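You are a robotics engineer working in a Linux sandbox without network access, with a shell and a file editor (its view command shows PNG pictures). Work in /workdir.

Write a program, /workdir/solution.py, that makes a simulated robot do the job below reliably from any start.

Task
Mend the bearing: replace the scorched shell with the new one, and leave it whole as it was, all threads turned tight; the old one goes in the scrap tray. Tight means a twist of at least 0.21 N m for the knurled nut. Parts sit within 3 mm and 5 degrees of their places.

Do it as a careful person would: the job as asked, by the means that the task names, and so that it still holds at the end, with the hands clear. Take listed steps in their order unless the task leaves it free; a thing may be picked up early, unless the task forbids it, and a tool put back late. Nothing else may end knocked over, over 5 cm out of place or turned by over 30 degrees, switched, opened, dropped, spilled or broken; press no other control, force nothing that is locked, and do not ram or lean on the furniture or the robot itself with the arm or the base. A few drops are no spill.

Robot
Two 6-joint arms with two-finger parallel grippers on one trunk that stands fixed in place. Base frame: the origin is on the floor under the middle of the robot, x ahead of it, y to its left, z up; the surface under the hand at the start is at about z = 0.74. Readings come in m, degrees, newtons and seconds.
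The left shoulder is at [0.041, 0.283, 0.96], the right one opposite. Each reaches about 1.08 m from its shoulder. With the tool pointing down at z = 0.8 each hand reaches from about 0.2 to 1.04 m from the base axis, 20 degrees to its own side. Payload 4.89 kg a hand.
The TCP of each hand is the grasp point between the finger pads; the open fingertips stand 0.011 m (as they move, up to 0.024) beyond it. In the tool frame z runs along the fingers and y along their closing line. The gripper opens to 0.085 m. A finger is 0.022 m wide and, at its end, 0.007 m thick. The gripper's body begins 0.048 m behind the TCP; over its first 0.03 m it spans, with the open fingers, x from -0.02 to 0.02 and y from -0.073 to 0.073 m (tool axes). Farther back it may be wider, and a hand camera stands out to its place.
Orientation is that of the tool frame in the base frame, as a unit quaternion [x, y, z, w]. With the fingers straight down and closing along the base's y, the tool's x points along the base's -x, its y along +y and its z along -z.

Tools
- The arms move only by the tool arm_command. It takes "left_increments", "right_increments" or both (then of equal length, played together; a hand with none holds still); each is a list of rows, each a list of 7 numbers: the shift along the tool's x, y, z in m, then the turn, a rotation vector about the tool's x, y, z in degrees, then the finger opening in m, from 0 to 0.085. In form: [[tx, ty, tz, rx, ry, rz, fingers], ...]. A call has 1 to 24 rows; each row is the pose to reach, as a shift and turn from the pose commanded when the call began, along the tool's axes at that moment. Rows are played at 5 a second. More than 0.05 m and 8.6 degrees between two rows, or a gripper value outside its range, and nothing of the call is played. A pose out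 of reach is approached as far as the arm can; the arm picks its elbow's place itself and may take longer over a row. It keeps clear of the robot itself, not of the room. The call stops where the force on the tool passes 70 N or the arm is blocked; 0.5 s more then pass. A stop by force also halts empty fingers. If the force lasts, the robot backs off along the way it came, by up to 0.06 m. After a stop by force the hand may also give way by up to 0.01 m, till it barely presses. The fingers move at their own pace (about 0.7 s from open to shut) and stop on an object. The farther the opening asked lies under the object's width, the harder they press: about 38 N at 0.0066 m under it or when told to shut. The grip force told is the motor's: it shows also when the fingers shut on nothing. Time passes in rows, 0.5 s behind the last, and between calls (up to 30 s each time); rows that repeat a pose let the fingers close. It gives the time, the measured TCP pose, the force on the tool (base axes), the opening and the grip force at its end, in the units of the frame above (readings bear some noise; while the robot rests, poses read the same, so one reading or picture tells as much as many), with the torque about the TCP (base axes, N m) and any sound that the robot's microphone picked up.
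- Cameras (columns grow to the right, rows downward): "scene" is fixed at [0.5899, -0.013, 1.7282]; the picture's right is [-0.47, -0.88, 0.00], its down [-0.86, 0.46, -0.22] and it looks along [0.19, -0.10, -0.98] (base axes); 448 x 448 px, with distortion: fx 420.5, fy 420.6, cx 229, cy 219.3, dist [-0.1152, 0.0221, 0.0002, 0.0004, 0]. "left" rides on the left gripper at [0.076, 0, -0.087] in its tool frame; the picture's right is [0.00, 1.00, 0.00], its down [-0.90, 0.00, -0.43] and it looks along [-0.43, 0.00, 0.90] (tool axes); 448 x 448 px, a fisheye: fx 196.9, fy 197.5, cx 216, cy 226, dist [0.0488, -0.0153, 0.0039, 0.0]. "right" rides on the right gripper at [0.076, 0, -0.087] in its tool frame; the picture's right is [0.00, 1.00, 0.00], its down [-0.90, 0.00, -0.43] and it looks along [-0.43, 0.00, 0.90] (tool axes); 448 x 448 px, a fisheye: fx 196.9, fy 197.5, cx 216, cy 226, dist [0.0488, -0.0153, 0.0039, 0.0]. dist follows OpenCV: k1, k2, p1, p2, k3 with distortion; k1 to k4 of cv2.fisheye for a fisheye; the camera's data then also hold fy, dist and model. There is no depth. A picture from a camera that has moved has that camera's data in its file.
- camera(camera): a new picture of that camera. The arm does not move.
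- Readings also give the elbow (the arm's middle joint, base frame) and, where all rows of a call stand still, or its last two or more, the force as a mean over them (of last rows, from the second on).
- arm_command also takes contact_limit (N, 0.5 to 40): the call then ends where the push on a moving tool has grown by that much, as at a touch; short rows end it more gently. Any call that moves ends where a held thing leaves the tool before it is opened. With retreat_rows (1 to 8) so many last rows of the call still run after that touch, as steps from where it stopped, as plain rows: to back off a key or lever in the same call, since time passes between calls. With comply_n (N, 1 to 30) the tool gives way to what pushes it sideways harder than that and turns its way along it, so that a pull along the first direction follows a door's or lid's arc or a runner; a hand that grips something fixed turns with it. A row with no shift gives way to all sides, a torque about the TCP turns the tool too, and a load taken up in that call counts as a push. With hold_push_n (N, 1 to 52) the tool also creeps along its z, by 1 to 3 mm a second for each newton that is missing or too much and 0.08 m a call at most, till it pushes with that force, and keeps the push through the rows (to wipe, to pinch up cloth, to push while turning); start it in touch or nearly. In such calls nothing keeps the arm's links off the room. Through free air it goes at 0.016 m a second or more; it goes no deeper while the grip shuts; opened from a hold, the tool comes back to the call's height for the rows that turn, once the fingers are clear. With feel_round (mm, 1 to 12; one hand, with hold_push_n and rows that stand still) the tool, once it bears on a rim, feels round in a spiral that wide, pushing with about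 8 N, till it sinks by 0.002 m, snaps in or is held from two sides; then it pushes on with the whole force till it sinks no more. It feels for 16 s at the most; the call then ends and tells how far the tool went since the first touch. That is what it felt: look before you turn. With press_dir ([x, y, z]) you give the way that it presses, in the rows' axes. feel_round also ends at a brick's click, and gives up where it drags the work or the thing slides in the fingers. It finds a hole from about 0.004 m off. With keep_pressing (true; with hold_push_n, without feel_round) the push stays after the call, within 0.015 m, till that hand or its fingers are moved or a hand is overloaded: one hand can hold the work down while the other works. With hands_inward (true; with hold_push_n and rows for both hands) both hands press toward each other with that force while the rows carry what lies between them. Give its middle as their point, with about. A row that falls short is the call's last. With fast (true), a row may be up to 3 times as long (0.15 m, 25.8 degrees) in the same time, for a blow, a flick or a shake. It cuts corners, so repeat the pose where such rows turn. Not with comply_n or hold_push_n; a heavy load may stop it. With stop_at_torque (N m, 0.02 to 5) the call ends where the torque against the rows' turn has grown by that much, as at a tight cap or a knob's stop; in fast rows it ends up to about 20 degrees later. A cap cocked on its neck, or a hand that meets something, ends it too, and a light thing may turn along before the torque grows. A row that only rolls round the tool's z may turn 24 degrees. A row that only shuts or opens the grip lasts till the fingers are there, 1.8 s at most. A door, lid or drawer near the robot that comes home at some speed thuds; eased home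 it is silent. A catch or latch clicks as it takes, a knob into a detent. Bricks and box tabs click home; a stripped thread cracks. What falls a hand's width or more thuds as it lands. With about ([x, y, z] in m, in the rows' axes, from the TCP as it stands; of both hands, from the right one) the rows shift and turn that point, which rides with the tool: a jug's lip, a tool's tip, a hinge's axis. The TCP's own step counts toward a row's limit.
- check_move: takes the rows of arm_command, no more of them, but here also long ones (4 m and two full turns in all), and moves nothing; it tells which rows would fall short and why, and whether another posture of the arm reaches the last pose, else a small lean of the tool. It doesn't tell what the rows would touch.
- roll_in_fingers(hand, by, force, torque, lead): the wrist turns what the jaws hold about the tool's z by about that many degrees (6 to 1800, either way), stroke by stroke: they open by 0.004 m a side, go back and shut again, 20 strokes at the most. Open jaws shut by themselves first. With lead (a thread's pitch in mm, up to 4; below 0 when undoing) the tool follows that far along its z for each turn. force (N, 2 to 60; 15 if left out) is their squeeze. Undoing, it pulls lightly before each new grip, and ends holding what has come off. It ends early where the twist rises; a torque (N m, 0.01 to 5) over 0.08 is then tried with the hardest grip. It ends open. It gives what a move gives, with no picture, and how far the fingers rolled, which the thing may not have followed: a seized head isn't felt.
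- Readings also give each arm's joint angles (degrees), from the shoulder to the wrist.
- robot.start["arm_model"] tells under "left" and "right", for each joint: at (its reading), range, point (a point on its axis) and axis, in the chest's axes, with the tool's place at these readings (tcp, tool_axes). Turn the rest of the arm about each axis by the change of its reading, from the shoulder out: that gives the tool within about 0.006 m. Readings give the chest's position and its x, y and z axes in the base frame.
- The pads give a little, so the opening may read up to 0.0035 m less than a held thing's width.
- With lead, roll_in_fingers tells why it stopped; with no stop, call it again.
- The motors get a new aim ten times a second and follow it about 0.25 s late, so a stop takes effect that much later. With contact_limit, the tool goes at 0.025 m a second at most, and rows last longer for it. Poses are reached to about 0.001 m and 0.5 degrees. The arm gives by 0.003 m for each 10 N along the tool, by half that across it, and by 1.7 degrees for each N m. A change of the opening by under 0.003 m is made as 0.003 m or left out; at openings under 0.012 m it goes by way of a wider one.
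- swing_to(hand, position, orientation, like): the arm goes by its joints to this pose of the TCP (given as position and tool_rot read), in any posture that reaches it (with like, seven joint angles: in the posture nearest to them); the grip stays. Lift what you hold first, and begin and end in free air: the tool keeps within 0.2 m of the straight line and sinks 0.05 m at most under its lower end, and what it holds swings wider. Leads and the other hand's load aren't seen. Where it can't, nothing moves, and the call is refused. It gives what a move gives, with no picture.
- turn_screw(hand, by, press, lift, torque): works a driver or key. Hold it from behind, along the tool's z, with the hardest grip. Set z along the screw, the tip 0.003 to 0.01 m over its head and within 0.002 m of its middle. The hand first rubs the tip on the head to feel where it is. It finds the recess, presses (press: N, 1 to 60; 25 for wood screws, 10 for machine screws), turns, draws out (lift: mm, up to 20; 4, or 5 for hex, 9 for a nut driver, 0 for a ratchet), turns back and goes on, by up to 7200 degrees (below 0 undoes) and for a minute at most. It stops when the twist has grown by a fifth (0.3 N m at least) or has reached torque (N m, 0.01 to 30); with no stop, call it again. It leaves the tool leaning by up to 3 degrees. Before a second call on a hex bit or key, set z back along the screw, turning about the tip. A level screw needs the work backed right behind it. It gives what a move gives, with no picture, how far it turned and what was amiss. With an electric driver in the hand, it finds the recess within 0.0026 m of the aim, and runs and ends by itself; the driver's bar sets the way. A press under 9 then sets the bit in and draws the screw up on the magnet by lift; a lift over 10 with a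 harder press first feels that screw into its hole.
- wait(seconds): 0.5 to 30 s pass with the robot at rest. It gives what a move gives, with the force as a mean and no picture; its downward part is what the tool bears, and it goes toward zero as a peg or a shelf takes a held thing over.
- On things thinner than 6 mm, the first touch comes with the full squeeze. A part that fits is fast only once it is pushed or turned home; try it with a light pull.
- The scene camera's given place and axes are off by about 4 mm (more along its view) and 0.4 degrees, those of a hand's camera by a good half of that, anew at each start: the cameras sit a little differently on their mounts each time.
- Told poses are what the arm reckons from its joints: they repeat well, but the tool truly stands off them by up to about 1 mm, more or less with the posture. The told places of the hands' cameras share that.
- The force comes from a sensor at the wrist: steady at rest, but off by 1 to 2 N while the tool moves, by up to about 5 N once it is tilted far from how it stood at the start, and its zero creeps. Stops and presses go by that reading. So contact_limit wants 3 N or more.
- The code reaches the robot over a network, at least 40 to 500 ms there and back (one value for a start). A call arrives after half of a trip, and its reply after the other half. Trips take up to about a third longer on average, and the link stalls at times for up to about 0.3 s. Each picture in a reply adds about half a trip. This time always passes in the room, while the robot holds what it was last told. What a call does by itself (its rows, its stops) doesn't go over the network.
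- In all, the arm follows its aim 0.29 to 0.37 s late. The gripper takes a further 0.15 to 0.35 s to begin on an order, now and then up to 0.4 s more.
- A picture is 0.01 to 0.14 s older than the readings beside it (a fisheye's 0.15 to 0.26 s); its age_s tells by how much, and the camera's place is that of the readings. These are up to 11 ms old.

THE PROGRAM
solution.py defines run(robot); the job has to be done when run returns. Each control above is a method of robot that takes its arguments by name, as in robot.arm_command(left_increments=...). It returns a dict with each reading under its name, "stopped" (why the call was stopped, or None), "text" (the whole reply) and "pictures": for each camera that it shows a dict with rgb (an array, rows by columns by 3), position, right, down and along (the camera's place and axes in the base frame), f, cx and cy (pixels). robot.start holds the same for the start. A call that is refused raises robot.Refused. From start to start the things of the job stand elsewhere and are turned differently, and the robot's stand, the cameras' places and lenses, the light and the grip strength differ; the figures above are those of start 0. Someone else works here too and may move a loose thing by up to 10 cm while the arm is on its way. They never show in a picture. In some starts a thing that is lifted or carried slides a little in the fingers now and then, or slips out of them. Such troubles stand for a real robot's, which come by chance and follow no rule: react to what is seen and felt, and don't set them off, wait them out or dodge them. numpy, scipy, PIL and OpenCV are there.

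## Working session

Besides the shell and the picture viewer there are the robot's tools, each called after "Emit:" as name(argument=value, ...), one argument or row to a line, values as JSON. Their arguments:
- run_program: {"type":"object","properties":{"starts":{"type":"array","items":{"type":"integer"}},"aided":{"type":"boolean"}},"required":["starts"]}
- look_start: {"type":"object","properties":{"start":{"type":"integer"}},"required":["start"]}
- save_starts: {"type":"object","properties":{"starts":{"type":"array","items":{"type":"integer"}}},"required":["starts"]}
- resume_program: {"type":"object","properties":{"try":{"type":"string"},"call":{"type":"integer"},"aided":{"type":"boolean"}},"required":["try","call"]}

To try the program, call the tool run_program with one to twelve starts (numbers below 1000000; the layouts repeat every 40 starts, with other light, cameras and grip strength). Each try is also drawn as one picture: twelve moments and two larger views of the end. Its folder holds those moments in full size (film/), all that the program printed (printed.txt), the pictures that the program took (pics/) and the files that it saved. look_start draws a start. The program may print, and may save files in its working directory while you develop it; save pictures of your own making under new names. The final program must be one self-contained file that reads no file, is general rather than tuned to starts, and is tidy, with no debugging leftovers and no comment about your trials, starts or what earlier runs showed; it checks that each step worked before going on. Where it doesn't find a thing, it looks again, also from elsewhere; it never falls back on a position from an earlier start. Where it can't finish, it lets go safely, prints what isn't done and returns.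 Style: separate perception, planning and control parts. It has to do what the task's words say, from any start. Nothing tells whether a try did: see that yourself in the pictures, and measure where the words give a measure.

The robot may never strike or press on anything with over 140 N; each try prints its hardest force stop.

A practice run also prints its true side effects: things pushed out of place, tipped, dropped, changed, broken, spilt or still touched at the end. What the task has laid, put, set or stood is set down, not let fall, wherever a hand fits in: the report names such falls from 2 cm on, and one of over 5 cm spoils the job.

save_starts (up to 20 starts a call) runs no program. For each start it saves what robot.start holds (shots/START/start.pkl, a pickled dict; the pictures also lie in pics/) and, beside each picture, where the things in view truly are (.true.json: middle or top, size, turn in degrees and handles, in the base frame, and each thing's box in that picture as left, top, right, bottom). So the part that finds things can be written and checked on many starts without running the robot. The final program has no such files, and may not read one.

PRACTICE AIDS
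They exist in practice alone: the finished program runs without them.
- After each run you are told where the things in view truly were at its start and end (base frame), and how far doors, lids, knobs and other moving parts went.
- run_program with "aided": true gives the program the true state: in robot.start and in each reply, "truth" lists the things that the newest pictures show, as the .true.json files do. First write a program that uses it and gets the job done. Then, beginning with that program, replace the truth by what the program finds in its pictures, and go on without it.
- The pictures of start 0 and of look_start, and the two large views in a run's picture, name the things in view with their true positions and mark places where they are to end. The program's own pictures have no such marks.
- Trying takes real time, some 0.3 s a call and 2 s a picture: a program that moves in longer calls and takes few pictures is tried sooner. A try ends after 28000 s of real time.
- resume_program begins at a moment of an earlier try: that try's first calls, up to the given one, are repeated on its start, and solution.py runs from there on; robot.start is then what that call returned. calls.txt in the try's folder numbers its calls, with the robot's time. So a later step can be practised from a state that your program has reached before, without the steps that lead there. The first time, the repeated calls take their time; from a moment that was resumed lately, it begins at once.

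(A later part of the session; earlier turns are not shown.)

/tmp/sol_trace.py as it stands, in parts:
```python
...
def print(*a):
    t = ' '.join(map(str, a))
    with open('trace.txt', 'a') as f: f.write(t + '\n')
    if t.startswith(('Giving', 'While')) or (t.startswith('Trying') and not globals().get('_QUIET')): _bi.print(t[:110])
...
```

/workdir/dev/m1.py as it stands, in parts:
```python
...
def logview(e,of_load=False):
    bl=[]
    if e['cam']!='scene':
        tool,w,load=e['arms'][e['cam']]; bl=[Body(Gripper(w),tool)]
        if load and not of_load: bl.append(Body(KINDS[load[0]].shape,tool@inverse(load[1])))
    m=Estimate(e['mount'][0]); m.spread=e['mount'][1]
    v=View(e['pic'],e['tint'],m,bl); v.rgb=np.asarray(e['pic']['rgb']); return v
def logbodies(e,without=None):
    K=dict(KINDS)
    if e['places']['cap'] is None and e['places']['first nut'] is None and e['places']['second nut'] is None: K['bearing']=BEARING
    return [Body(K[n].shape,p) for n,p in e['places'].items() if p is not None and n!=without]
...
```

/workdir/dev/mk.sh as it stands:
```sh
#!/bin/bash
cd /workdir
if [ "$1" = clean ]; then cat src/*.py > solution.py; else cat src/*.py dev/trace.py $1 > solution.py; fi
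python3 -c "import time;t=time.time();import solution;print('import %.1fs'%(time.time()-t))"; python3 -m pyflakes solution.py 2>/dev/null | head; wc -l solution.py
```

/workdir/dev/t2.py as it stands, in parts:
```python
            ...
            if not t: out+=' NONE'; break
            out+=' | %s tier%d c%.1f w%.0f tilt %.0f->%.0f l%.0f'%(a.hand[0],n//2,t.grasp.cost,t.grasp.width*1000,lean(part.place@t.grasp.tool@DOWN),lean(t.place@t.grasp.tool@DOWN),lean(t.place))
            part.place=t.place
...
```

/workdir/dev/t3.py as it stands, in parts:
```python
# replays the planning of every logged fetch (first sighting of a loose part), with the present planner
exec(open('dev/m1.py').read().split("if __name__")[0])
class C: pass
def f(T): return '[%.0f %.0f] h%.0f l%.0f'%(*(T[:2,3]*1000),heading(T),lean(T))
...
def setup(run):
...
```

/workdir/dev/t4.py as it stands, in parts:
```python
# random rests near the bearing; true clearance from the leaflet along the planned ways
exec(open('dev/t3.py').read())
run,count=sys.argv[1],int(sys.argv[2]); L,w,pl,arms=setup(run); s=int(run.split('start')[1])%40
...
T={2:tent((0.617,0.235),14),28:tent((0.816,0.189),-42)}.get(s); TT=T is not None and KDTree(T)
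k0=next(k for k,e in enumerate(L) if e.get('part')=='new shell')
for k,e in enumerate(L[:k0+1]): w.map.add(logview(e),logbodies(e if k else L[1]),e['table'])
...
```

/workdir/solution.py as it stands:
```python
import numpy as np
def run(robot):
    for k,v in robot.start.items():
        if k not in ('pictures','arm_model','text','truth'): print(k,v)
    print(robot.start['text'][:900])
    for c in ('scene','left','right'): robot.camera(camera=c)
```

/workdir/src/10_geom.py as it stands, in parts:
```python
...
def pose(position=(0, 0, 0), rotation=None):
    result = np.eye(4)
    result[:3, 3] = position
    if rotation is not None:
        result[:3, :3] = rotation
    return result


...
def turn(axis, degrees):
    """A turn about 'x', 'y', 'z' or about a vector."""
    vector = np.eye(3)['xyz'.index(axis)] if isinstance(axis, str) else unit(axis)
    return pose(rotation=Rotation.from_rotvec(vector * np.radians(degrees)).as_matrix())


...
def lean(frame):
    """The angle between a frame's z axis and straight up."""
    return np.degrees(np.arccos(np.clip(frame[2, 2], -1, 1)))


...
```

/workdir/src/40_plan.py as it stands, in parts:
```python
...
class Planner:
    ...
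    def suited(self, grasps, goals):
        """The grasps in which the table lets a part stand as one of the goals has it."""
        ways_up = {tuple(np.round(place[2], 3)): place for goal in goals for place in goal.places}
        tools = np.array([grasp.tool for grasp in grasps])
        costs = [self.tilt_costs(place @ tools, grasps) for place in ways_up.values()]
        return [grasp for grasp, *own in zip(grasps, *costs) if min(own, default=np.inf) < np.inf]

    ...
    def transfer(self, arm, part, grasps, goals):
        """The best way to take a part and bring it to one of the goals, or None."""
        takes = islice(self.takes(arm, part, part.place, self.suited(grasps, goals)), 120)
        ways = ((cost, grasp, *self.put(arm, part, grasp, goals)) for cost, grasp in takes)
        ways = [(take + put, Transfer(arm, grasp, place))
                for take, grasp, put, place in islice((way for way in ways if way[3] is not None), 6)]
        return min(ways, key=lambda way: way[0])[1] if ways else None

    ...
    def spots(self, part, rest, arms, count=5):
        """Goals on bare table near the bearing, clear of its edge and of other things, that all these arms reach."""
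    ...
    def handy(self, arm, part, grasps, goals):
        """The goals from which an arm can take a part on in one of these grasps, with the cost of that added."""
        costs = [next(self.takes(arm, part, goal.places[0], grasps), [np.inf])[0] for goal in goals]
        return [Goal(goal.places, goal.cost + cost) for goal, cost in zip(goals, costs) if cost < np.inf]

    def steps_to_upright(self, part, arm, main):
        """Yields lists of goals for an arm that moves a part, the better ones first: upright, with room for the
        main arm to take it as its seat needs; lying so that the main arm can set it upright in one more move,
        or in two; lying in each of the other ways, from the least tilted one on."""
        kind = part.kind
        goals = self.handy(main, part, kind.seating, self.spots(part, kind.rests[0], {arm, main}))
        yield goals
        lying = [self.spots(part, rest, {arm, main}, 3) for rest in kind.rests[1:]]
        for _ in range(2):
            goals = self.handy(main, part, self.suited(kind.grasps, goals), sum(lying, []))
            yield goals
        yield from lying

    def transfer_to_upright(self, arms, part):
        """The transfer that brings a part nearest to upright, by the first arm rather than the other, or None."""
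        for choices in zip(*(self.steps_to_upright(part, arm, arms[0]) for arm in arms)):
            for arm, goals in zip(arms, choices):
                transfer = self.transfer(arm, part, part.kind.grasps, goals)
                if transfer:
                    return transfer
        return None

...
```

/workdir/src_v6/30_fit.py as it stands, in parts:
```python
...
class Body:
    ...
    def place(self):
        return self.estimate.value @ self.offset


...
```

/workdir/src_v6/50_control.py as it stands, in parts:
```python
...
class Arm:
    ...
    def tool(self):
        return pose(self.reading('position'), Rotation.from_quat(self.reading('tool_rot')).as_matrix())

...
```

```bash
cd /workdir; cat > /tmp/e5.py <<'E'
exec(open('/workdir/dev/ed.py').read())
s=open('/workdir/src/40_plan.py').read()
a=s.index('    def steps_to_upright('); b=s.index('    def transfer_to_upright(')
s=s[:a]+'''    def steps_to_upright(self, part, arm, main):
        """Yields lists of goals for an arm that moves a part, the better ones first: upright, with room for the
        main arm to take it as its seat needs; lying so that the main arm can set it upright next; lying in each
        of the other ways from the least tilted one on, if possible so that the main arm can tilt it further."""
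        kind = part.kind
        upright = self.handy(main, part, kind.seating, self.spots(part, kind.rests[0], {arm, main}))
        yield upright
        lying = [self.spots(part, rest, {arm, main}, 3) for rest in kind.rests[1:]]
        yield self.handy(main, part, self.suited(kind.grasps, upright), sum(lying, []))
        for count, goals in enumerate(lying):
            if count:
                yield self.handy(main, part, self.suited(kind.grasps, sum(lying[:count], [])), goals)
            yield goals

'''+s[b:]
open('/workdir/src/40_plan.py','w').write(s)
E
python3 /tmp/e5.py; sed -i "s/k0=next(k for k,e in enumerate(L) if e.get('part')=='new shell')/k0=next((k for k,e in enumerate(L) if e.get('part')=='new shell'),8)/" dev/t4.py; export OMP_NUM_THREADS=1 OPENBLAS_NUM_THREADS=1; (timeout 560 python3 dev/t4.py runs/031_start1002 32 > /tmp/o1 2>&1 & timeout 560 python3 dev/t4.py runs/011_start28 40 > /tmp/o2 2>&1; wait); sed -i 's/links /L/g;s/grip /G/g' /tmp/o1 /tmp/o2; cut -c1-250 /tmp/o1; echo; cut -c1-250 /tmp/o2
```

```text
new shell [388 181] h12 l90 | r P0 t45->t45 l0 (L24 G-9) HIT | seat (L132 G89) 1s
new shell [687 83] h140 l90 | r P0 t0->t0 l90 (L63 G8) | r P0 t45->t45 l0 (L137 G128) | seat (L132 G89) 6s
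cap [556 -104] h33 l90 | r P0 t45->t45 l0 (L328 G241) | seat (L137 G109) 1s
first nut [518 77] h72 l90 | r P0 t15->t15 l90 (L54 G4) | r P0 t45->t45 l0 (L219 G174) | seat (L130 G87) 27s
new shell [713 102] h-24 l0 | seat (L55 G15) 0s
new shell [811 -145] h-10 l180 | r P0 t45->t45 l90 (L67 G53) | r P0 t45->t45 l0 (L280 G184) | seat (L132 G89) 6s
cap [533 -126] h-43 l165 | r P0 t21->t21 l165 (L233 G179) | r P0 t15->t15 l165 (L247 G204) | r P0 t15->t15 l165 (L247 G204) | r P0 t15->t15 l165 (L247 G204) | r P0 t15->t15 l165 (L247 G204) | r P0 t15->t15 l165 (L247 G204) LOOP 23s
first nut [680 96] h60 l90 | r P0 t0->t0 l90 (L44 G11) | r P0 t45->t45 l0 (L219 G174) | seat (L130 G87) 28s
new shell [791 126] h-30 l0 | seat (L51 G4) 0s
new shell [825 -130] h-13 l180 | r P0 t45->t45 l90 (L67 G53) | r P0 t45->t45 l0 (L280 G184) | seat (L132 G89) 5s
cap [753 93] h106 l128 | shove P0 | shove P0 | shove P0 | NONE 21s
first nut [640 -153] h-24 l90 | r P0 t45->t45 l0 (L295 G204) | seat (L130 G87) 8s
new shell [413 89] h-155 l90 | r P0 t0->t0 l90 (L-0 G-11) HIT | r P0 t45->t45 l0 (L145 G137) | seat (L132 G89) 7s
new shell [415 89] h118 l90 | r P0 t15->t15 l90 (L26 G4) | r P0 t45->t45 l0 (L145 G137) | seat (L132 G89) 6s
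cap [806 -140] h-176 l128 | r P0 t39->t0 l90 (L151 G148) | r P0 t40->t50 l0 (L132 G123) | seat (L137 G109) 7s
first nut [396 -135] h-42 l44 | r P0 t1->t45 l0 (L201 G172) | seat (L130 G87) 9s
new shell [635 -113] h-159 l0 | seat (L132 G89) 0s
new shell [395 103] h-102 l180 | r P0 t45->t45 l90 (L84 G-2) HIT | r P0 t45->t45 l0 (L137 G128) | seat (L132 G89) 7s
cap [758 -139] h-149 l165 | r P0 t15->t15 l165 (L265 G204) | r P0 t15->t15 l165 (L247 G204) | r P0 t15->t15 l165 (L247 G204) | r P0 t15->t15 l165 (L247 G204) | r P0 t15->t15 l165 (L247 G204) | r P0 t15->t15 l165 (L247 G204) LOOP 29s
first nut [805 105] h-7 l44 | r P0 t1->t45 l0 (L73 G31) | seat (L130 G87) 9s
new shell [836 160] h-80 l90 | shove P0 | r P0 t45->t45 l0 (L39 G6) | seat (L132 G89) 10s
new shell [817 85] h-169 l0 | seat (L95 G53) 0s
cap [474 -159] h-178 l0 | seat (L137 G109) 0s
first nut [670 87] h21 l180 | r P0 t45->t45 l90 (L105 G34) | r P0 t45->t45 l0 (L126 G115) | seat (L130 G87) 31s
new shell [651 107] h53 l180 | r P0 t15->t15 l180 (L56 G2) | r P0 t45->t45 l90 (L364 G274) | r P0 t45->t45 l0 (L137 G128) | seat (L132 G89) 10s
new shell [687 -85] h-50 l90 | r P0 t45->t45 l0 (L263 G201) | seat (L132 G89) 1s
cap [393 101] h143 l165 | r P0 t21->t21 l165 (L37 G-1) HIT | r P0 t15->t15 l165 (L247 G204) | r P0 t15->t15 l165 (L247 G204) | r P0 t15->t15 l165 (L247 G204) | r P0 t15->t15 l165 (L247 G204) | r P0 t15->t15 l165 (L247 G204) LOOP 27s
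first nut [743 -157] h-135 l180 | r P0 t45->t45 l90 (L219 G174) | r P0 t0->t0 l90 (L209 G167) | r P0 t45->t45 l0 (L218 G173) | seat (L130 G87) 69s
new shell [762 -136] h-91 l90 | r P0 t45->t45 l0 (L221 G226) | seat (L132 G89) 2s
new shell [791 130] h71 l180 | r P0 t45->t45 l90 (L115 G23) | r P0 t45->t45 l0 (L137 G128) | seat (L132 G89) 9s
cap [541 -137] h147 l90 | r P0 t0->t0 l90 (L220 G170) | r P0 t40->t50 l0 (L141 G134) | seat (L137 G109) 6s
first nut [828 167] h44 l180 | r P0 t45->t45 l90 (L108 G13) | r P0 t0->t0 l90 (L209 G167) | r P0 t45->t45 l0 (L218 G173) | seat (L130 G87) 71s

new shell [727 99] h-142 l90 | r P0 t0->t0 l90 (L36 G-3) HIT | r P0 t45->t45 l0 (L72 G47) | seat (L116 G89) 13s
new shell [600 120] h-66 l180 | r P0 t45->t45 l90 (L33 G21) | r P0 t45->t45 l0 (L125 G78) | seat (L116 G73) 9s
cap [529 148] h-7 l0 | seat (L126 G73) 0s
first nut [569 103] h-24 l44 | r P0 t1->t45 l0 (L121 G78) | seat (L267 G242) 7s
new shell [518 -108] h-40 l90 | r P0 t45->t45 l0 (L72 G48) | seat (L116 G89) 2s
new shell [527 -211] h33 l90 | r P0 t0->t0 l90 (L133 G96) | r P0 t45->t45 l0 (L48 G26) | seat (L124 G99) 8s
cap [764 -117] h38 l128 | r P0 t38->t0 l90 (L183 G151) | r P0 t45->t45 l0 (L152 G114) | seat (L144 G108) 9s
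first nut [782 -226] h170 l180 | r P0 t45->t45 l90 (L103 G76) | r P0 t45->t45 l0 (L105 G81) | seat (L140 G105) 32s
new shell [713 115] h96 l180 | r P0 t45->t45 l90 (L81 G2) | r P0 t45->t45 l0 (L102 G78) | seat (L124 G99) 8s
new shell [542 115] h15 l90 | r P0 t0->t0 l90 (L123 G94) | r P0 t45->t45 l0 (L66 G47) | seat (L116 G73) 9s
cap [623 119] h133 l128 | l P1 t38->t0 l90 (L-55 G-44) HIT | r P0 t45->t45 l0 (L180 G131) | seat (L216 G182) 17s
first nut [622 82] h52 l0 | seat (L104 G76) 0s
new shell [536 123] h16 l90 | r P0 t45->t45 l0 (L189 G118) | seat (L257 G216) 2s
new shell [542 88] h4 l90 | r P0 t0->t0 l90 (L167 G130) | r P0 t45->t45 l0 (L72 G47) | seat (L116 G89) 11s
cap [657 136] h46 l128 | r P0 t38->t0 l90 (L43 G18) | r P0 t45->t45 l0 (L276 G185) | seat (L262 G237) 11s
first nut [745 -269] h137 l44 | r P0 t1->t45 l0 (L275 G233) | seat (L267 G242) 8s
new shell [573 153] h-81 l90 | r P0 t45->t45 l0 (L148 G71) | seat (L124 G99) 3s
new shell [487 -162] h-49 l90 | r P0 t45->t45 l0 (L119 G73) | seat (L116 G73) 3s
cap [504 -207] h-43 l165 | r P0 t15->t15 l165 (L129 G104) | r P0 t15->t15 l165 (L84 G62) | r P0 t15->t15 l165 (L84 G62) | r P0 t15->t15 l165 (L84 G62) | r P0 t15->t15 l165 (L84 G62) | r P0 t15->t15 l165 (L84 G62) LOOP 40s
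first nut [649 133] h-27 l44 | r P0 t1->t45 l0 (L50 G8) | seat (L267 G242) 8s
new shell [690 88] h89 l180 | r P0 t45->t45 l90 (L124 G37) | r P0 t45->t45 l0 (L102 G78) | seat (L124 G99) 11s
new shell [535 109] h-158 l0 | seat (L145 G118) 0s
cap [399 -117] h-46 l0 | seat (L262 G199) 0s
first nut [762 46] h-30 l0 | seat (L41 G14) 0s
new shell [584 56] h33 l0 | seat (L151 G123) 0s
new shell [796 -211] h-13 l180 | r P0 t45->t45 l90 (L144 G99) | r P0 t45->t45 l0 (L102 G78) | seat (L124 G99) 9s
cap [640 132] h23 l90 | r P0 t40->t50 l0 (L105 G59) | seat (L177 G149) 3s
first nut [712 -81] h152 l90 | r P0 t0->t0 l90 (L167 G125) | r P0 t45->t45 l0 (L106 G82) | seat (L140 G105) 27s
new shell [396 -112] h0 l90 | r P0 t0->t0 l90 (L346 G281) | r P0 t45->t45 l0 (L66 G47) | seat (L116 G73) 8s
new shell [677 93] h50 l90 | r P0 t45->t45 l0 (L51 G17) | seat (L116 G89) 2s
cap [550 157] h-9 l128 | r P0 t38->t0 l90 (L177 G114) | r P0 t45->t45 l0 (L276 G185) | seat (L262 G237) 9s
first nut [698 110] h171 l44 | r P0 t1->t45 l0 (L44 G6) | seat (L267 G242) 9s
new shell [727 14] h106 l90 | r P0 t0->t0 l90 (L88 G59) | r P0 t45->t45 l0 (L72 G47) | seat (L116 G89) 9s
new shell [393 -82] h154 l180 | r P0 t45->t45 l90 (L101 G76) | r P0 t45->t45 l0 (L123 G102) | seat (L175 G134) 9s
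cap [504 -230] h141 l128 | r P0 t38->t0 l90 (L177 G144) | r P0 t45->t45 l0 (L276 G185) | seat (L262 G237) 10s
first nut [692 -98] h32 l180 | r P0 t0->t0 l180 (L185 G151) | r P0 t45->t45 l90 (L151 G106) | r P0 t45->t45 l0 (L105 G81) | seat (L267 G242) 78s
new shell [777 -218] h-176 l90 | r P0 t45->t45 l0 (L125 G75) | seat (L116 G89) 3s
new shell [505 -173] h-64 l90 | r P0 t45->t45 l0 (L119 G73) | seat (L116 G73) 2s
cap [790 -209] h-53 l128 | r P0 t38->t0 l90 (L136 G102) | r P0 t45->t45 l0 (L232 G139) | seat (L262 G237) 8s
first nut [660 77] h93 l180 | r P0 t45->t45 l90 (L41 G21) | r P0 t45->t45 l0 (L105 G81) | seat (L140 G105) 39s
```

```bash
cd /workdir; cat > dev/t5.py <<'E'
import os
src=os.environ.get('SRC','src')
exec(open('dev/t3.py').read().replace("exec(open('dev/m1.py').read().split(\"if __name__\")[0])","exec(open('dev/base.py').read().replace('/workdir/src/','/workdir/%s/')); exec(open('dev/m1.py').read().split('if __name__')[0].split('\\n',1)[1])"%src))
run=sys.argv[1]; L,w,pl,arms=setup(run)
k0=next((k for k,e in enumerate(L) if e.get('part')=='new shell'),8)
for k,e in enumerate(L[:k0+1]): w.map.add(logview(e),logbodies(e if k else L[1]),e['table'])
e=L[k0]; w.table=e['table']; w.bearing.kind=HOUSING
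for p in w.parts: p.place=e['places'][p.name]
part=w.cap; keep=part.place
for ang in range(0,360,60):
    part.place=pose((*keep[:2,3],w.table))@turn('z',ang)@CAP.rests[3]; out=f(part.place)
    for step in range(4):
        for n,(a,goals) in enumerate(x for ch in zip(*(pl.steps_to_upright(part,a,arms[0]) for a in arms)) for x in zip(arms,ch)):
            t=pl.transfer(a,part,part.kind.grasps,goals)
            if t: break
        if not t: out+=' NONE'; break
        out+=' | %s tier%d c%.1f w%.0f tilt %.0f->%.0f l%.0f'%(a.hand[0],n//2,t.grasp.cost,t.grasp.width*1000,lean(part.place@t.grasp.tool@DOWN),lean(t.place@t.grasp.tool@DOWN),lean(t.place))
        part.place=t.place
        if lean(t.place)<1: break
    print(out,flush=True)
E
export OMP_NUM_THREADS=1 OPENBLAS_NUM_THREADS=1; (SRC=src_v6 python3 dev/t5.py runs/031_start81 > /tmp/o1 2>&1 & python3 dev/t5.py runs/031_start81 > /tmp/o2 2>&1; wait); cat /tmp/o1; echo; cat /tmp/o2
```

```text
[901 147] h0 l165 | l tier4 c2.1 w35 tilt 15->15 l165 | l tier4 c2.1 w35 tilt 15->15 l165 | l tier4 c2.1 w35 tilt 15->15 l165 | l tier4 c2.1 w35 tilt 15->15 l165
[896 144] h60 l165 | l tier4 c2.0 w35 tilt 21->21 l165 | l tier4 c2.1 w35 tilt 15->15 l165 | l tier4 c2.1 w35 tilt 15->15 l165 | l tier4 c2.1 w35 tilt 15->15 l165
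[896 138] h120 l165 | l tier4 c2.0 w35 tilt 21->21 l165 | l tier4 c2.1 w35 tilt 15->15 l165 | l tier4 c2.1 w35 tilt 15->15 l165 | l tier4 c2.1 w35 tilt 15->15 l165
[901 135] h180 l165 | l tier4 c2.1 w35 tilt 15->15 l165 | l tier4 c2.1 w35 tilt 15->15 l165 | l tier4 c2.1 w35 tilt 15->15 l165 | l tier4 c2.1 w35 tilt 15->15 l165
[906 138] h-120 l165 NONE
[906 144] h-60 l165 | l tier4 c2.0 w35 tilt 21->21 l165 | l tier4 c2.1 w35 tilt 15->15 l165 | l tier4 c2.1 w35 tilt 15->15 l165 | l tier4 c2.1 w35 tilt 15->15 l165

[901 147] h0 l165 | l tier6 c2.1 w35 tilt 15->15 l165 | l tier6 c2.1 w35 tilt 15->15 l165 | l tier6 c2.1 w35 tilt 15->15 l165 | l tier6 c2.1 w35 tilt 15->15 l165
[896 144] h60 l165 | l tier6 c2.0 w35 tilt 21->21 l165 | l tier6 c2.1 w35 tilt 15->15 l165 | l tier6 c2.1 w35 tilt 15->15 l165 | l tier6 c2.1 w35 tilt 15->15 l165
[896 138] h120 l165 | l tier6 c2.0 w35 tilt 21->21 l165 | l tier6 c2.1 w35 tilt 15->15 l165 | l tier6 c2.1 w35 tilt 15->15 l165 | l tier6 c2.1 w35 tilt 15->15 l165
[901 135] h180 l165 | l tier6 c2.1 w35 tilt 15->15 l165 | l tier6 c2.1 w35 tilt 15->15 l165 | l tier6 c2.1 w35 tilt 15->15 l165 | l tier6 c2.1 w35 tilt 15->15 l165
[906 138] h-120 l165 NONE
[906 144] h-60 l165 | l tier6 c2.0 w35 tilt 21->21 l165 | l tier6 c2.1 w35 tilt 15->15 l165 | l tier6 c2.1 w35 tilt 15->15 l165 | l tier6 c2.1 w35 tilt 15->15 l165
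```

```bash
cd /workdir; python3 - <<'E'
s=open('dev/trace.py').read()
print([l[:100] for l in s.split('\n') if 'transfer' in l])
E
echo '{"run":"031_start1002","view":11,"step":5,"last":6}' > dev/resume.json; dev/mk.sh dev/resume.py
```

```text
["_wrapm(Planner, 'transfer', lambda s, r, arm, part, g, goals: '  transfer %s %s %s' % (arm.hand, par"]
import 2.4s
2201 solution.py
```

Emit:
resume_program(
  try="031_start1002",
  call=151,
)

```text
start 1002: the program ran to its end; ended at 477 s after 78 calls; force stops 0; side effects: none; picture: runs/033_start1002/film.png
truly, at the start (base frame, m): new shell middle [0.565, -0.052, 0.754], turned -92.0 degrees; bearing cap middle [0.61, 0.01, 0.808], turned 0.0 degrees; knurled nut middle [0.568, 0.01, 0.824], turned 0.0 degrees; knurled nut middle [0.652, 0.01, 0.824], turned 0.0 degrees; scorched shell middle [0.61, 0.01, 0.8], turned 0.0 degrees; scrap tray top [0.425, -0.02, 0.744], turned 0.0 degrees; leaflet middle [0.617, 0.235, 0.873], turned 14.0 degrees; scrap tray middle [0.425, -0.02, 0.756], turned 0.0 degrees; parts board middle [0.775, -0.03, 0.747], turned 0.0 degrees
truly, at the end (base frame, m): new shell middle [0.61, 0.01, 0.8], turned -180.0 degrees; bearing cap middle [0.565, -0.126, 0.762], turned 0.0 degrees; knurled nut middle [0.67, -0.095, 0.748], turned 135.0 degrees; knurled nut middle [0.746, 0.084, 0.748], turned 135.0 degrees; scorched shell middle [0.426, -0.021, 0.758], turned 0.0 degrees; scrap tray top [0.425, -0.02, 0.744], turned 0.0 degrees; leaflet middle [0.617, 0.235, 0.873], turned 14.0 degrees
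```

```bash
cd /workdir; grep -v "^    #\|joint fit" runs/033_start1002/trace.txt | cut -c1-160; grep -c "" runs/033_start1002/trace.txt; grep "reach\|blocked" runs/033_start1002/trace.txt | cut -c1-200; cat src/30_fit.py
```

```text
  view 0 (#3) right
  sighting new shell 0.85L mid [566.7, -82.0, 754.0] h1 l180  next ['0.62'] (1.2s)
  view 1 (#6) right
  sighting new shell 0.85L mid [566.9, -82.1, 754.0] h1 l180  next ['0.51'] (2.1s)
  transfer right new shell None (0.0s)
  transfer right new shell None (0.0s)
  transfer left new shell None (0.0s)
  transfer right new shell None (0.1s)
  transfer left new shell None (0.0s)
  transfer right new shell None (0.0s)
  transfer left new shell None (0.0s)
  transfer right new shell None (0.0s)
  transfer left new shell None (0.0s)
  transfer right new shell None (0.0s)
  transfer left new shell None (0.0s)
  transfer right new shell cost 1.1 w40 take [566.9 -82.1 782.1] h91.0 l0.0 put [894.6 -110.6 768.2] h0.0 l180.0 (0.6s)
  view 2 (#19) right
  sighting new shell 0.89L mid [894.5, -110.2, 754.0] h0 l180  next ['0.43'] (1.1s)
  view 3 (#23) right
  sighting new shell 0.90L mid [894.3, -110.3, 754.0] h0 l180  next ['0.51'] (2.0s)
  transfer right new shell None (0.0s)
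  transfer right new shell None (0.0s)
  transfer left new shell None (0.0s)
  transfer right new shell cost 0.6 w45 take [880.4 -110.4 765.9] h0.1 l45.0 put [744.6 -111.4 764.5] h-90.0 l90.0 (0.1s)
  view 4 (#38) right
  sighting new shell 0.88L mid [745.3, -126.1, 764.5] h-0 l90  next ['0.43'] (1.1s)
  view 5 (#42) right
  sighting new shell 0.86L mid [744.9, -126.2, 764.5] h57 l90  next ['0.47'] (2.0s)
  transfer right new shell None (0.0s)
  transfer right new shell cost 0.6 w45 take [745.0 -138.0 774.2] h-89.4 l45.0 put [879.6 -95.6 739.7] h60.0 l0.0 (0.2s)
  view 6 (#58) right
  sighting new shell 1.00L mid [879.1, -96.7, 754.0] h60 l0  next ['0.54'] (1.1s)
  transfer right new shell cost 0.6 w45 take [879.1 -96.7 781.3] h60.1 l0.0 put [609.6 9.4 785.7] h-179.9 l0.1 (0.0s)
  view 7 (#68) right
  held 0.77 change in tool axes [-1.3  0.8  0.4  0.   0.1  0.3]
  housing moved [-0.08 -0.24  0.52 -0.   -0.   -0.08] load [608.2   8.7 827.9]  (0.2s)
  view 8 (#75) right
  sighting new shell 0.80S mid [609.7, 9.3, 800.9] h0 l1  next [] (2.9s)
Done: seat the new shell
146

# ======================================================================================================
# Perception: pictures, and fitting part models to their edges
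# ======================================================================================================

FINE_REACHES = (5, 3, 2, 1.5)
WIDE_REACHES = (18, 14, 11, 8, 6, *FINE_REACHES)
CLIPPED, USUAL_BRIGHTNESS = 250, 4.75


class Estimate:
    """A pose under estimation, and how far it may stray from its first value along and about its own axes."""

    def __init__(self, value, mm=0.0, degrees=0.0):
        self.prior, self.value = value.copy(), value.copy()
        self.spread = np.r_[np.broadcast_to(mm, 3) * MM, np.radians(np.broadcast_to(degrees, 3))]

    @property
    def free(self):
        return self.spread.any()

    def restart(self):
        self.value = self.prior.copy()


class Body:
    """A shape that sits at an offset from an estimated pose."""

    def __init__(self, shape, estimate, offset=np.eye(4)):
        self.shape, self.offset = shape, offset
        self.estimate = estimate if isinstance(estimate, Estimate) else Estimate(estimate)

    @property
    def place(self):
        return self.estimate.value @ self.offset


def disc(radius):
    size = 2 * int(round(radius)) + 1
    return cv2.getStructuringElement(cv2.MORPH_ELLIPSE, (size, size))


def log_colours(image, tint=(0.0, 0.0, 0.0)):
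    """Redness, yellowness and brightness, counted from a tint; so they hardly depend on a camera's gain or cast.
    Clipped red, and clipped green where the table is that bright, are made up as they would be on wood."""
    red, green, blue = np.moveaxis(np.log(image + 8.0) - tint[2] - (tint[0], 0, -tint[1]), 2, 0)
    clipped = np.moveaxis(image > CLIPPED, 2, 0)
    green = np.where(clipped[1] & ~clipped[2] & (blue < 0.3), np.maximum(green, blue), green)
    red = np.where(clipped[0], np.maximum(red, green + 0.82 * (green - blue)), red)
    return np.dstack([red - green, green - blue, green])


def table_tint(rgb):
    """The colour of the wooden table: the warmest of the large, mildly coloured areas of a wide view."""
    image = cv2.GaussianBlur(np.asarray(rgb, np.float32), (0, 0), 0.8)
    colours = log_colours(image)[(image[..., 1] > 35) & (image[..., 1] < CLIPPED)]
    colours = colours[np.abs(colours[:, 0] - colours[:, 1]) < 0.22]
    warmth, levels = colours[:, 0] + colours[:, 1], np.arange(-0.4, 1.1, 0.02)
    shares = ndimage.gaussian_filter1d(np.histogram(warmth, levels)[0] / image[..., 0].size, 1.2)
    peaks = (shares == ndimage.maximum_filter1d(shares, 5)) & (shares >= min(0.0075, shares.max()))
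    return np.median(colours[np.abs(warmth - levels[:-1][peaks][-1] - 0.01) < 0.04], axis=0)


def exposure_fault(tint):
    """A cost that grows as a camera shows the table far too bright or too dark."""
    return 40 * max(0.0, abs(tint[2] - USUAL_BRIGHTNESS) - 0.48)


def colour_masks(image, tint):
    """The pixels that have each of the colours which tell the things apart."""
    redness, yellowness, brightness = np.moveaxis(log_colours(image, tint), 2, 0)
    plain = (np.abs(redness) < 0.04) & (np.abs(yellowness) < 0.04) & (np.abs(brightness) < 0.5)
    brightness = brightness - (np.median(brightness[plain]) if plain.sum() > 1000 else 0.0)
    warmth, skew = redness + yellowness, redness - yellowness
    blue = (redness < -0.3) & (yellowness < -0.33)
    return {'table': (np.abs(warmth + 0.01) < 0.15) & (np.abs(skew) < 0.12) & (brightness > -0.9) & (brightness < 0.27),
            'wood': (warmth > -0.12) & (warmth < 0.25) & (skew < 0.03) & (brightness >= 0.27),
            'bronze': (yellowness > 0.2) & ((redness > 0.06) | (image[..., 0] > 240)) & (skew < 0),
            'red': (redness > 0.3) & (yellowness < 0.5 * redness),
            'blue': blue,
            'steel': (warmth <= -0.15) & ~blue & (brightness > -0.7),
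            'scorched': (brightness < -0.55) & (warmth > -0.22) & (redness < 0.3) & (yellowness < 0.2)}


class View:
    """A picture with its lens, its camera's place (corrected by the mount's estimate) and what blocks it."""

    def __init__(self, picture, tint, mount, blockers=()):
        self.image = cv2.GaussianBlur(np.asarray(picture['rgb'], np.float32), (0, 0), 0.6)
        self.masks, self.glare = colour_masks(self.image, tint), self.image[..., 1] > CLIPPED
        self.image *= max(1.0, 0.9 * np.exp(USUAL_BRIGHTNESS - tint[2]))
        axes = Rotation.from_matrix(np.c_[picture['right'], picture['down'], picture['along']]).as_matrix()
        self.told = pose(picture['position'], axes)
        self.mount, self.blockers = mount, list(blockers)
        self.focal = np.array([picture['f'], picture.get('fy', picture['f'])], float)
        self.centre = np.array([picture['cx'], picture['cy']], float)
        self.fisheye = picture.get('model') == 'fisheye'
        self.dist = np.r_[np.asarray(picture.get('dist', ()), float), np.zeros(5)][:5]
        self.size = np.array(self.image.shape[1::-1])
        self.hidden = self._hidden_pixels()

    def _hidden_pixels(self):
        columns, rows = np.meshgrid(*(np.arange(1.5, length, 4) for length in self.size))
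        pixels = np.c_[columns.ravel(), rows.ravel()]
        hidden = ~self.covers(pixels, 0)
        rays = self.rays(pixels[~hidden])
        hits = [body.shape.first_hit(body.place, self.eye, rays) for body in self.blockers]
        hidden[~hidden] = np.isfinite(np.min(hits + [np.full(len(rays), np.inf)], axis=0))
        return cv2.resize(hidden.reshape(rows.shape).astype(np.uint8), tuple(self.size), interpolation=0) > 0

    @property
    def frame(self):
        return self.told @ self.mount.value

    @property
    def eye(self):
        return self.frame[:3, 3]

    def pixels_of(self, local):
        """Pixels of points that are given in the camera's own axes."""
        k = self.dist
        if self.fisheye:
            radial = np.maximum(np.hypot(local[:, 0], local[:, 1]), 1e-9)
            angle = np.arctan2(radial, local[:, 2])
            bent = angle * (1 + angle ** 2 * (k[0] + angle ** 2 * (k[1] + angle ** 2 * (k[2] + angle ** 2 * k[3]))))
            flat = local[:, :2] * (bent / radial)[:, None]
        else:
            x, y = np.clip(local[:, :2] / np.maximum(local[:, 2:], 1e-6), -1.1, 1.1).T
            r2 = x * x + y * y
            gain = 1 + r2 * (k[0] + r2 * (k[1] + r2 * k[4]))
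            flat = np.c_[x * gain + 2 * k[2] * x * y + k[3] * (r2 + 2 * x * x),
                         y * gain + 2 * k[3] * x * y + k[2] * (r2 + 2 * y * y)]
        return flat * self.focal + self.centre

    def project(self, points):
        return self.pixels_of(carry(inverse(self.frame), points))

    def rays(self, pixels):
        """Unit directions, in the base frame, of the rays through these pixels."""
        pixels = np.asarray(pixels, float).reshape(-1, 1, 2)
        matrix = np.array([[self.focal[0], 0, self.centre[0]], [0, self.focal[1], self.centre[1]], [0, 0, 1]])
        flat = (cv2.fisheye.undistortPoints(pixels, matrix, self.dist[:4]) if self.fisheye
                else cv2.undistortPoints(pixels, matrix, self.dist)).reshape(-1, 2)
        return unit(np.c_[flat, np.ones(len(flat))]) @ self.frame[:3, :3].T

    def on_level(self, pixels, height):
        """Where the rays through these pixels meet a level plane."""
        rays = self.rays(pixels)
        return self.eye + rays * ((height - self.eye[2]) / np.minimum(rays[:, 2], -0.05))[:, None]

    def covers(self, pixels, margin=3):
        inside = np.all((pixels >= margin) & (pixels < self.size - 1 - margin), axis=1)
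        if self.fisheye:
            inside &= np.linalg.norm(pixels - self.centre, axis=1) < self.size.min() / 2 - 4 - margin
        return inside

    def sample(self, pixels):
        """The picture's colours at an array of pixels (... x 2)."""
        flat = pixels.reshape(-1, 2).astype(np.float32)
        padded = np.vstack([flat, np.zeros((1024 - len(flat) % 1024, 2), np.float32)]).reshape(-1, 1024, 2)
        values = cv2.remap(self.image, padded, None, cv2.INTER_LINEAR, borderMode=cv2.BORDER_REPLICATE)
        return values.reshape(-1, 3)[:len(flat)].reshape(*pixels.shape[:-1], 3)

    def shows(self, mask, points):
        """For each point, whether it lies in the picture on a pixel of the mask."""
        pixels = self.project(points)
        columns, rows = np.clip(np.round(pixels), 0, self.size - 1).astype(int).T
        return mask[rows, columns] & self.covers(pixels, 0) & ((points - self.eye) @ self.frame[:3, 2] > 0)

    def scale(self, point):
        """Pixels for each metre at a point."""
        return self.focal[0] / np.linalg.norm(point - self.eye)

    def silhouette(self, bodies, colour=None, margin=2):
        """A mask of the bodies, or of where they show a colour; higher pieces cover lower ones."""
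        mask = np.zeros(self.hidden.shape, np.uint8)
        pieces = [(carry(body.place, prism.corners), prism.colour) for body in bodies for prism in body.shape.prisms]
        for corners, own_colour in sorted(pieces, key=lambda piece: piece[0][:, 2].max()):
            if ((corners - self.eye) @ self.frame[:3, 2]).min() > 0:
                outline = cv2.convexHull(np.round(self.project(corners)).astype(np.int32))
                cv2.fillConvexPoly(mask, outline, int(colour in (None, own_colour)))
        return cv2.dilate(mask, disc(margin)) > 0

    def sees(self, points, bodies=()):
        """Which points lie in the picture with nothing in front of them."""
        seen = self.covers(self.project(points))
        if seen.any():
            offsets = points[seen] - self.eye
            distances = np.linalg.norm(offsets, axis=1)
            free = np.ones(len(offsets), bool)
            for body in [*bodies, *self.blockers]:
                hits = body.shape.first_hit(body.place, self.eye, offsets / distances[:, None])
                free &= hits > distances - 0.3 * MM
            seen[seen] = free
        return seen

    def visible_edges(self, body, bodies):
        """Indices of the body's edge samples that should show as edges in this picture."""
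        edges, place = body.shape.edges, body.place
        sight = edges[:, :3] - carry(inverse(place), self.eye)
        first, second = (sight * edges[:, 6:9]).sum(1) < 0, (sight * edges[:, 9:12]).sum(1) < 0
        end_on = np.abs((unit(sight) * edges[:, 3:6]).sum(1)) > 0.96
        chosen = np.nonzero(np.where(edges[:, 12] > 0, first | second, first != second) & ~end_on)[0]
        outward = unit(edges[chosen, 6:9] + edges[chosen, 9:12])
        return chosen[self.sees(carry(place, edges[chosen, :3] + 0.15 * MM * outward), bodies)]


class EdgeMatch:
    """For the visible edge samples of one body in one view: the picture's edge found next to each."""

    STEP = 0.5
    CLEAR_EDGE = 8.0

    def __init__(self, view, body, bodies, reach):
        self.view, self.body = view, body
        self.chosen = view.visible_edges(body, bodies)
        edges = body.shape.edges[self.chosen]
        self.points = carry(body.offset, edges[:, :3])
        pixels = view.project(carry(body.place, edges[:, :3]))
        along = unit(view.project(carry(body.place, edges[:, :3] + 0.1 * MM * edges[:, 3:6])) - pixels)
        self.across = np.c_[-along[:, 1], along[:, 0]]
        steps = np.arange(-reach - 2 * self.STEP, reach + 2.1 * self.STEP, self.STEP)
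        line = pixels[:, None] + steps[:, None] * self.across[:, None]
        profile = sum(view.sample(line + side * along[:, None]) for side in (-1, 0, 1)) / 3
        slope = np.linalg.norm(profile[:, 2:] - profile[:, :-2], axis=2) / (2 * self.STEP)
        before, here, after, steps = slope[:, :-2], slope[:, 1:-1], slope[:, 2:], steps[2:-2]
        appeal = np.sqrt(here) * np.exp(-0.5 * (steps / (0.6 * reach)) ** 2) * ((here >= before) & (here > after))
        rows, best = np.arange(len(pixels)), appeal.argmax(1)
        before, here, after = before[rows, best], here[rows, best], after[rows, best]
        fine = np.clip(0.5 * (after - before) / np.maximum(2 * here - before - after, 1e-6), -0.5, 0.5)
        self.found = pixels + (steps[best] + fine * self.STEP)[:, None] * self.across
        self.strength = np.clip((here - 2.0) / self.CLEAR_EDGE, 0, 1) * (appeal[rows, best] > 0)

    def linearised(self):
        """The misses in pixels, and how they change with small motions of the body and of the camera."""
        body_to_camera = inverse(self.view.frame) @ self.body.estimate.value
        local = carry(body_to_camera, self.points)
        pixels = self.view.pixels_of(local)
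        slope = np.stack([((self.view.pixels_of(local + 1e-5 * axis) - pixels) * self.across).sum(1) / 1e-5
                          for axis in np.eye(3)], axis=1)
        own = slope @ body_to_camera[:3, :3]
        misses = ((pixels - self.found) * self.across).sum(1)
        return misses, np.c_[own, np.cross(self.points, own)], -np.c_[slope, np.cross(local, slope)]

    def agreement(self):
        """For each sample, 1 where a clear edge lies right on it, down to 0 where there is none."""
        return self.strength * np.exp(-0.5 * (self.linearised()[0] / 0.7) ** 2)


def fit_edges(views, bodies, reaches=FINE_REACHES, scenery=()):
    """Moves the free estimates of the bodies and of the cameras' mounts till the models' edges lie on
    those of the pictures. Gives the share of the models' edges that the pictures bear out."""
    unknowns = [e for e in dict.fromkeys([b.estimate for b in bodies] + [v.mount for v in views]) if e.free]
    spread = np.maximum(np.concatenate([e.spread for e in unknowns] + [[]]), 1e-8)
    matches = []
    for reach in reaches:
        matches = [EdgeMatch(view, body, [*bodies, *scenery], reach) for view in views for body in bodies]
        for _ in range(3 if unknowns else 0):
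            strayed = np.concatenate([motion_of(inverse(e.prior) @ e.value) for e in unknowns])
            normal, pull = np.eye(len(spread)), -strayed / spread
            for match in matches:
                misses, by_body, by_camera = match.linearised()
                slopes = np.zeros((len(misses), len(spread)))
                for estimate, block in ((match.body.estimate, by_body), (match.view.mount, by_camera)):
                    if estimate.free:
                        column = 6 * unknowns.index(estimate)
                        slopes[:, column:column + 6] = block * spread[column:column + 6]
                weights = match.strength / (1 + (misses / (0.35 * reach)) ** 2) / (0.5 + 0.1 * reach ** 2)
                normal += slopes.T @ (slopes * weights[:, None])
                pull -= slopes.T @ (misses * weights)
            for estimate, step in zip(unknowns, (np.linalg.solve(normal, pull) * spread).reshape(-1, 6)):
                estimate.value = estimate.value @ small_motion(step)
    borne_out = np.concatenate([match.agreement() for match in matches])
    return borne_out.sum() / max(len(borne_out), 20)
```

```bash
cd /workdir; rm -rf src_v6; cp -r src src_v6; dev/mk.sh clean; awk 'length>120' solution.py | wc -l; md5sum solution.py; cp solution.py /tmp/clean_v6.py
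```

```text
import 2.7s
2099 solution.py
0
71a1cff1f842986524f86e0f06d84fce  solution.py
```

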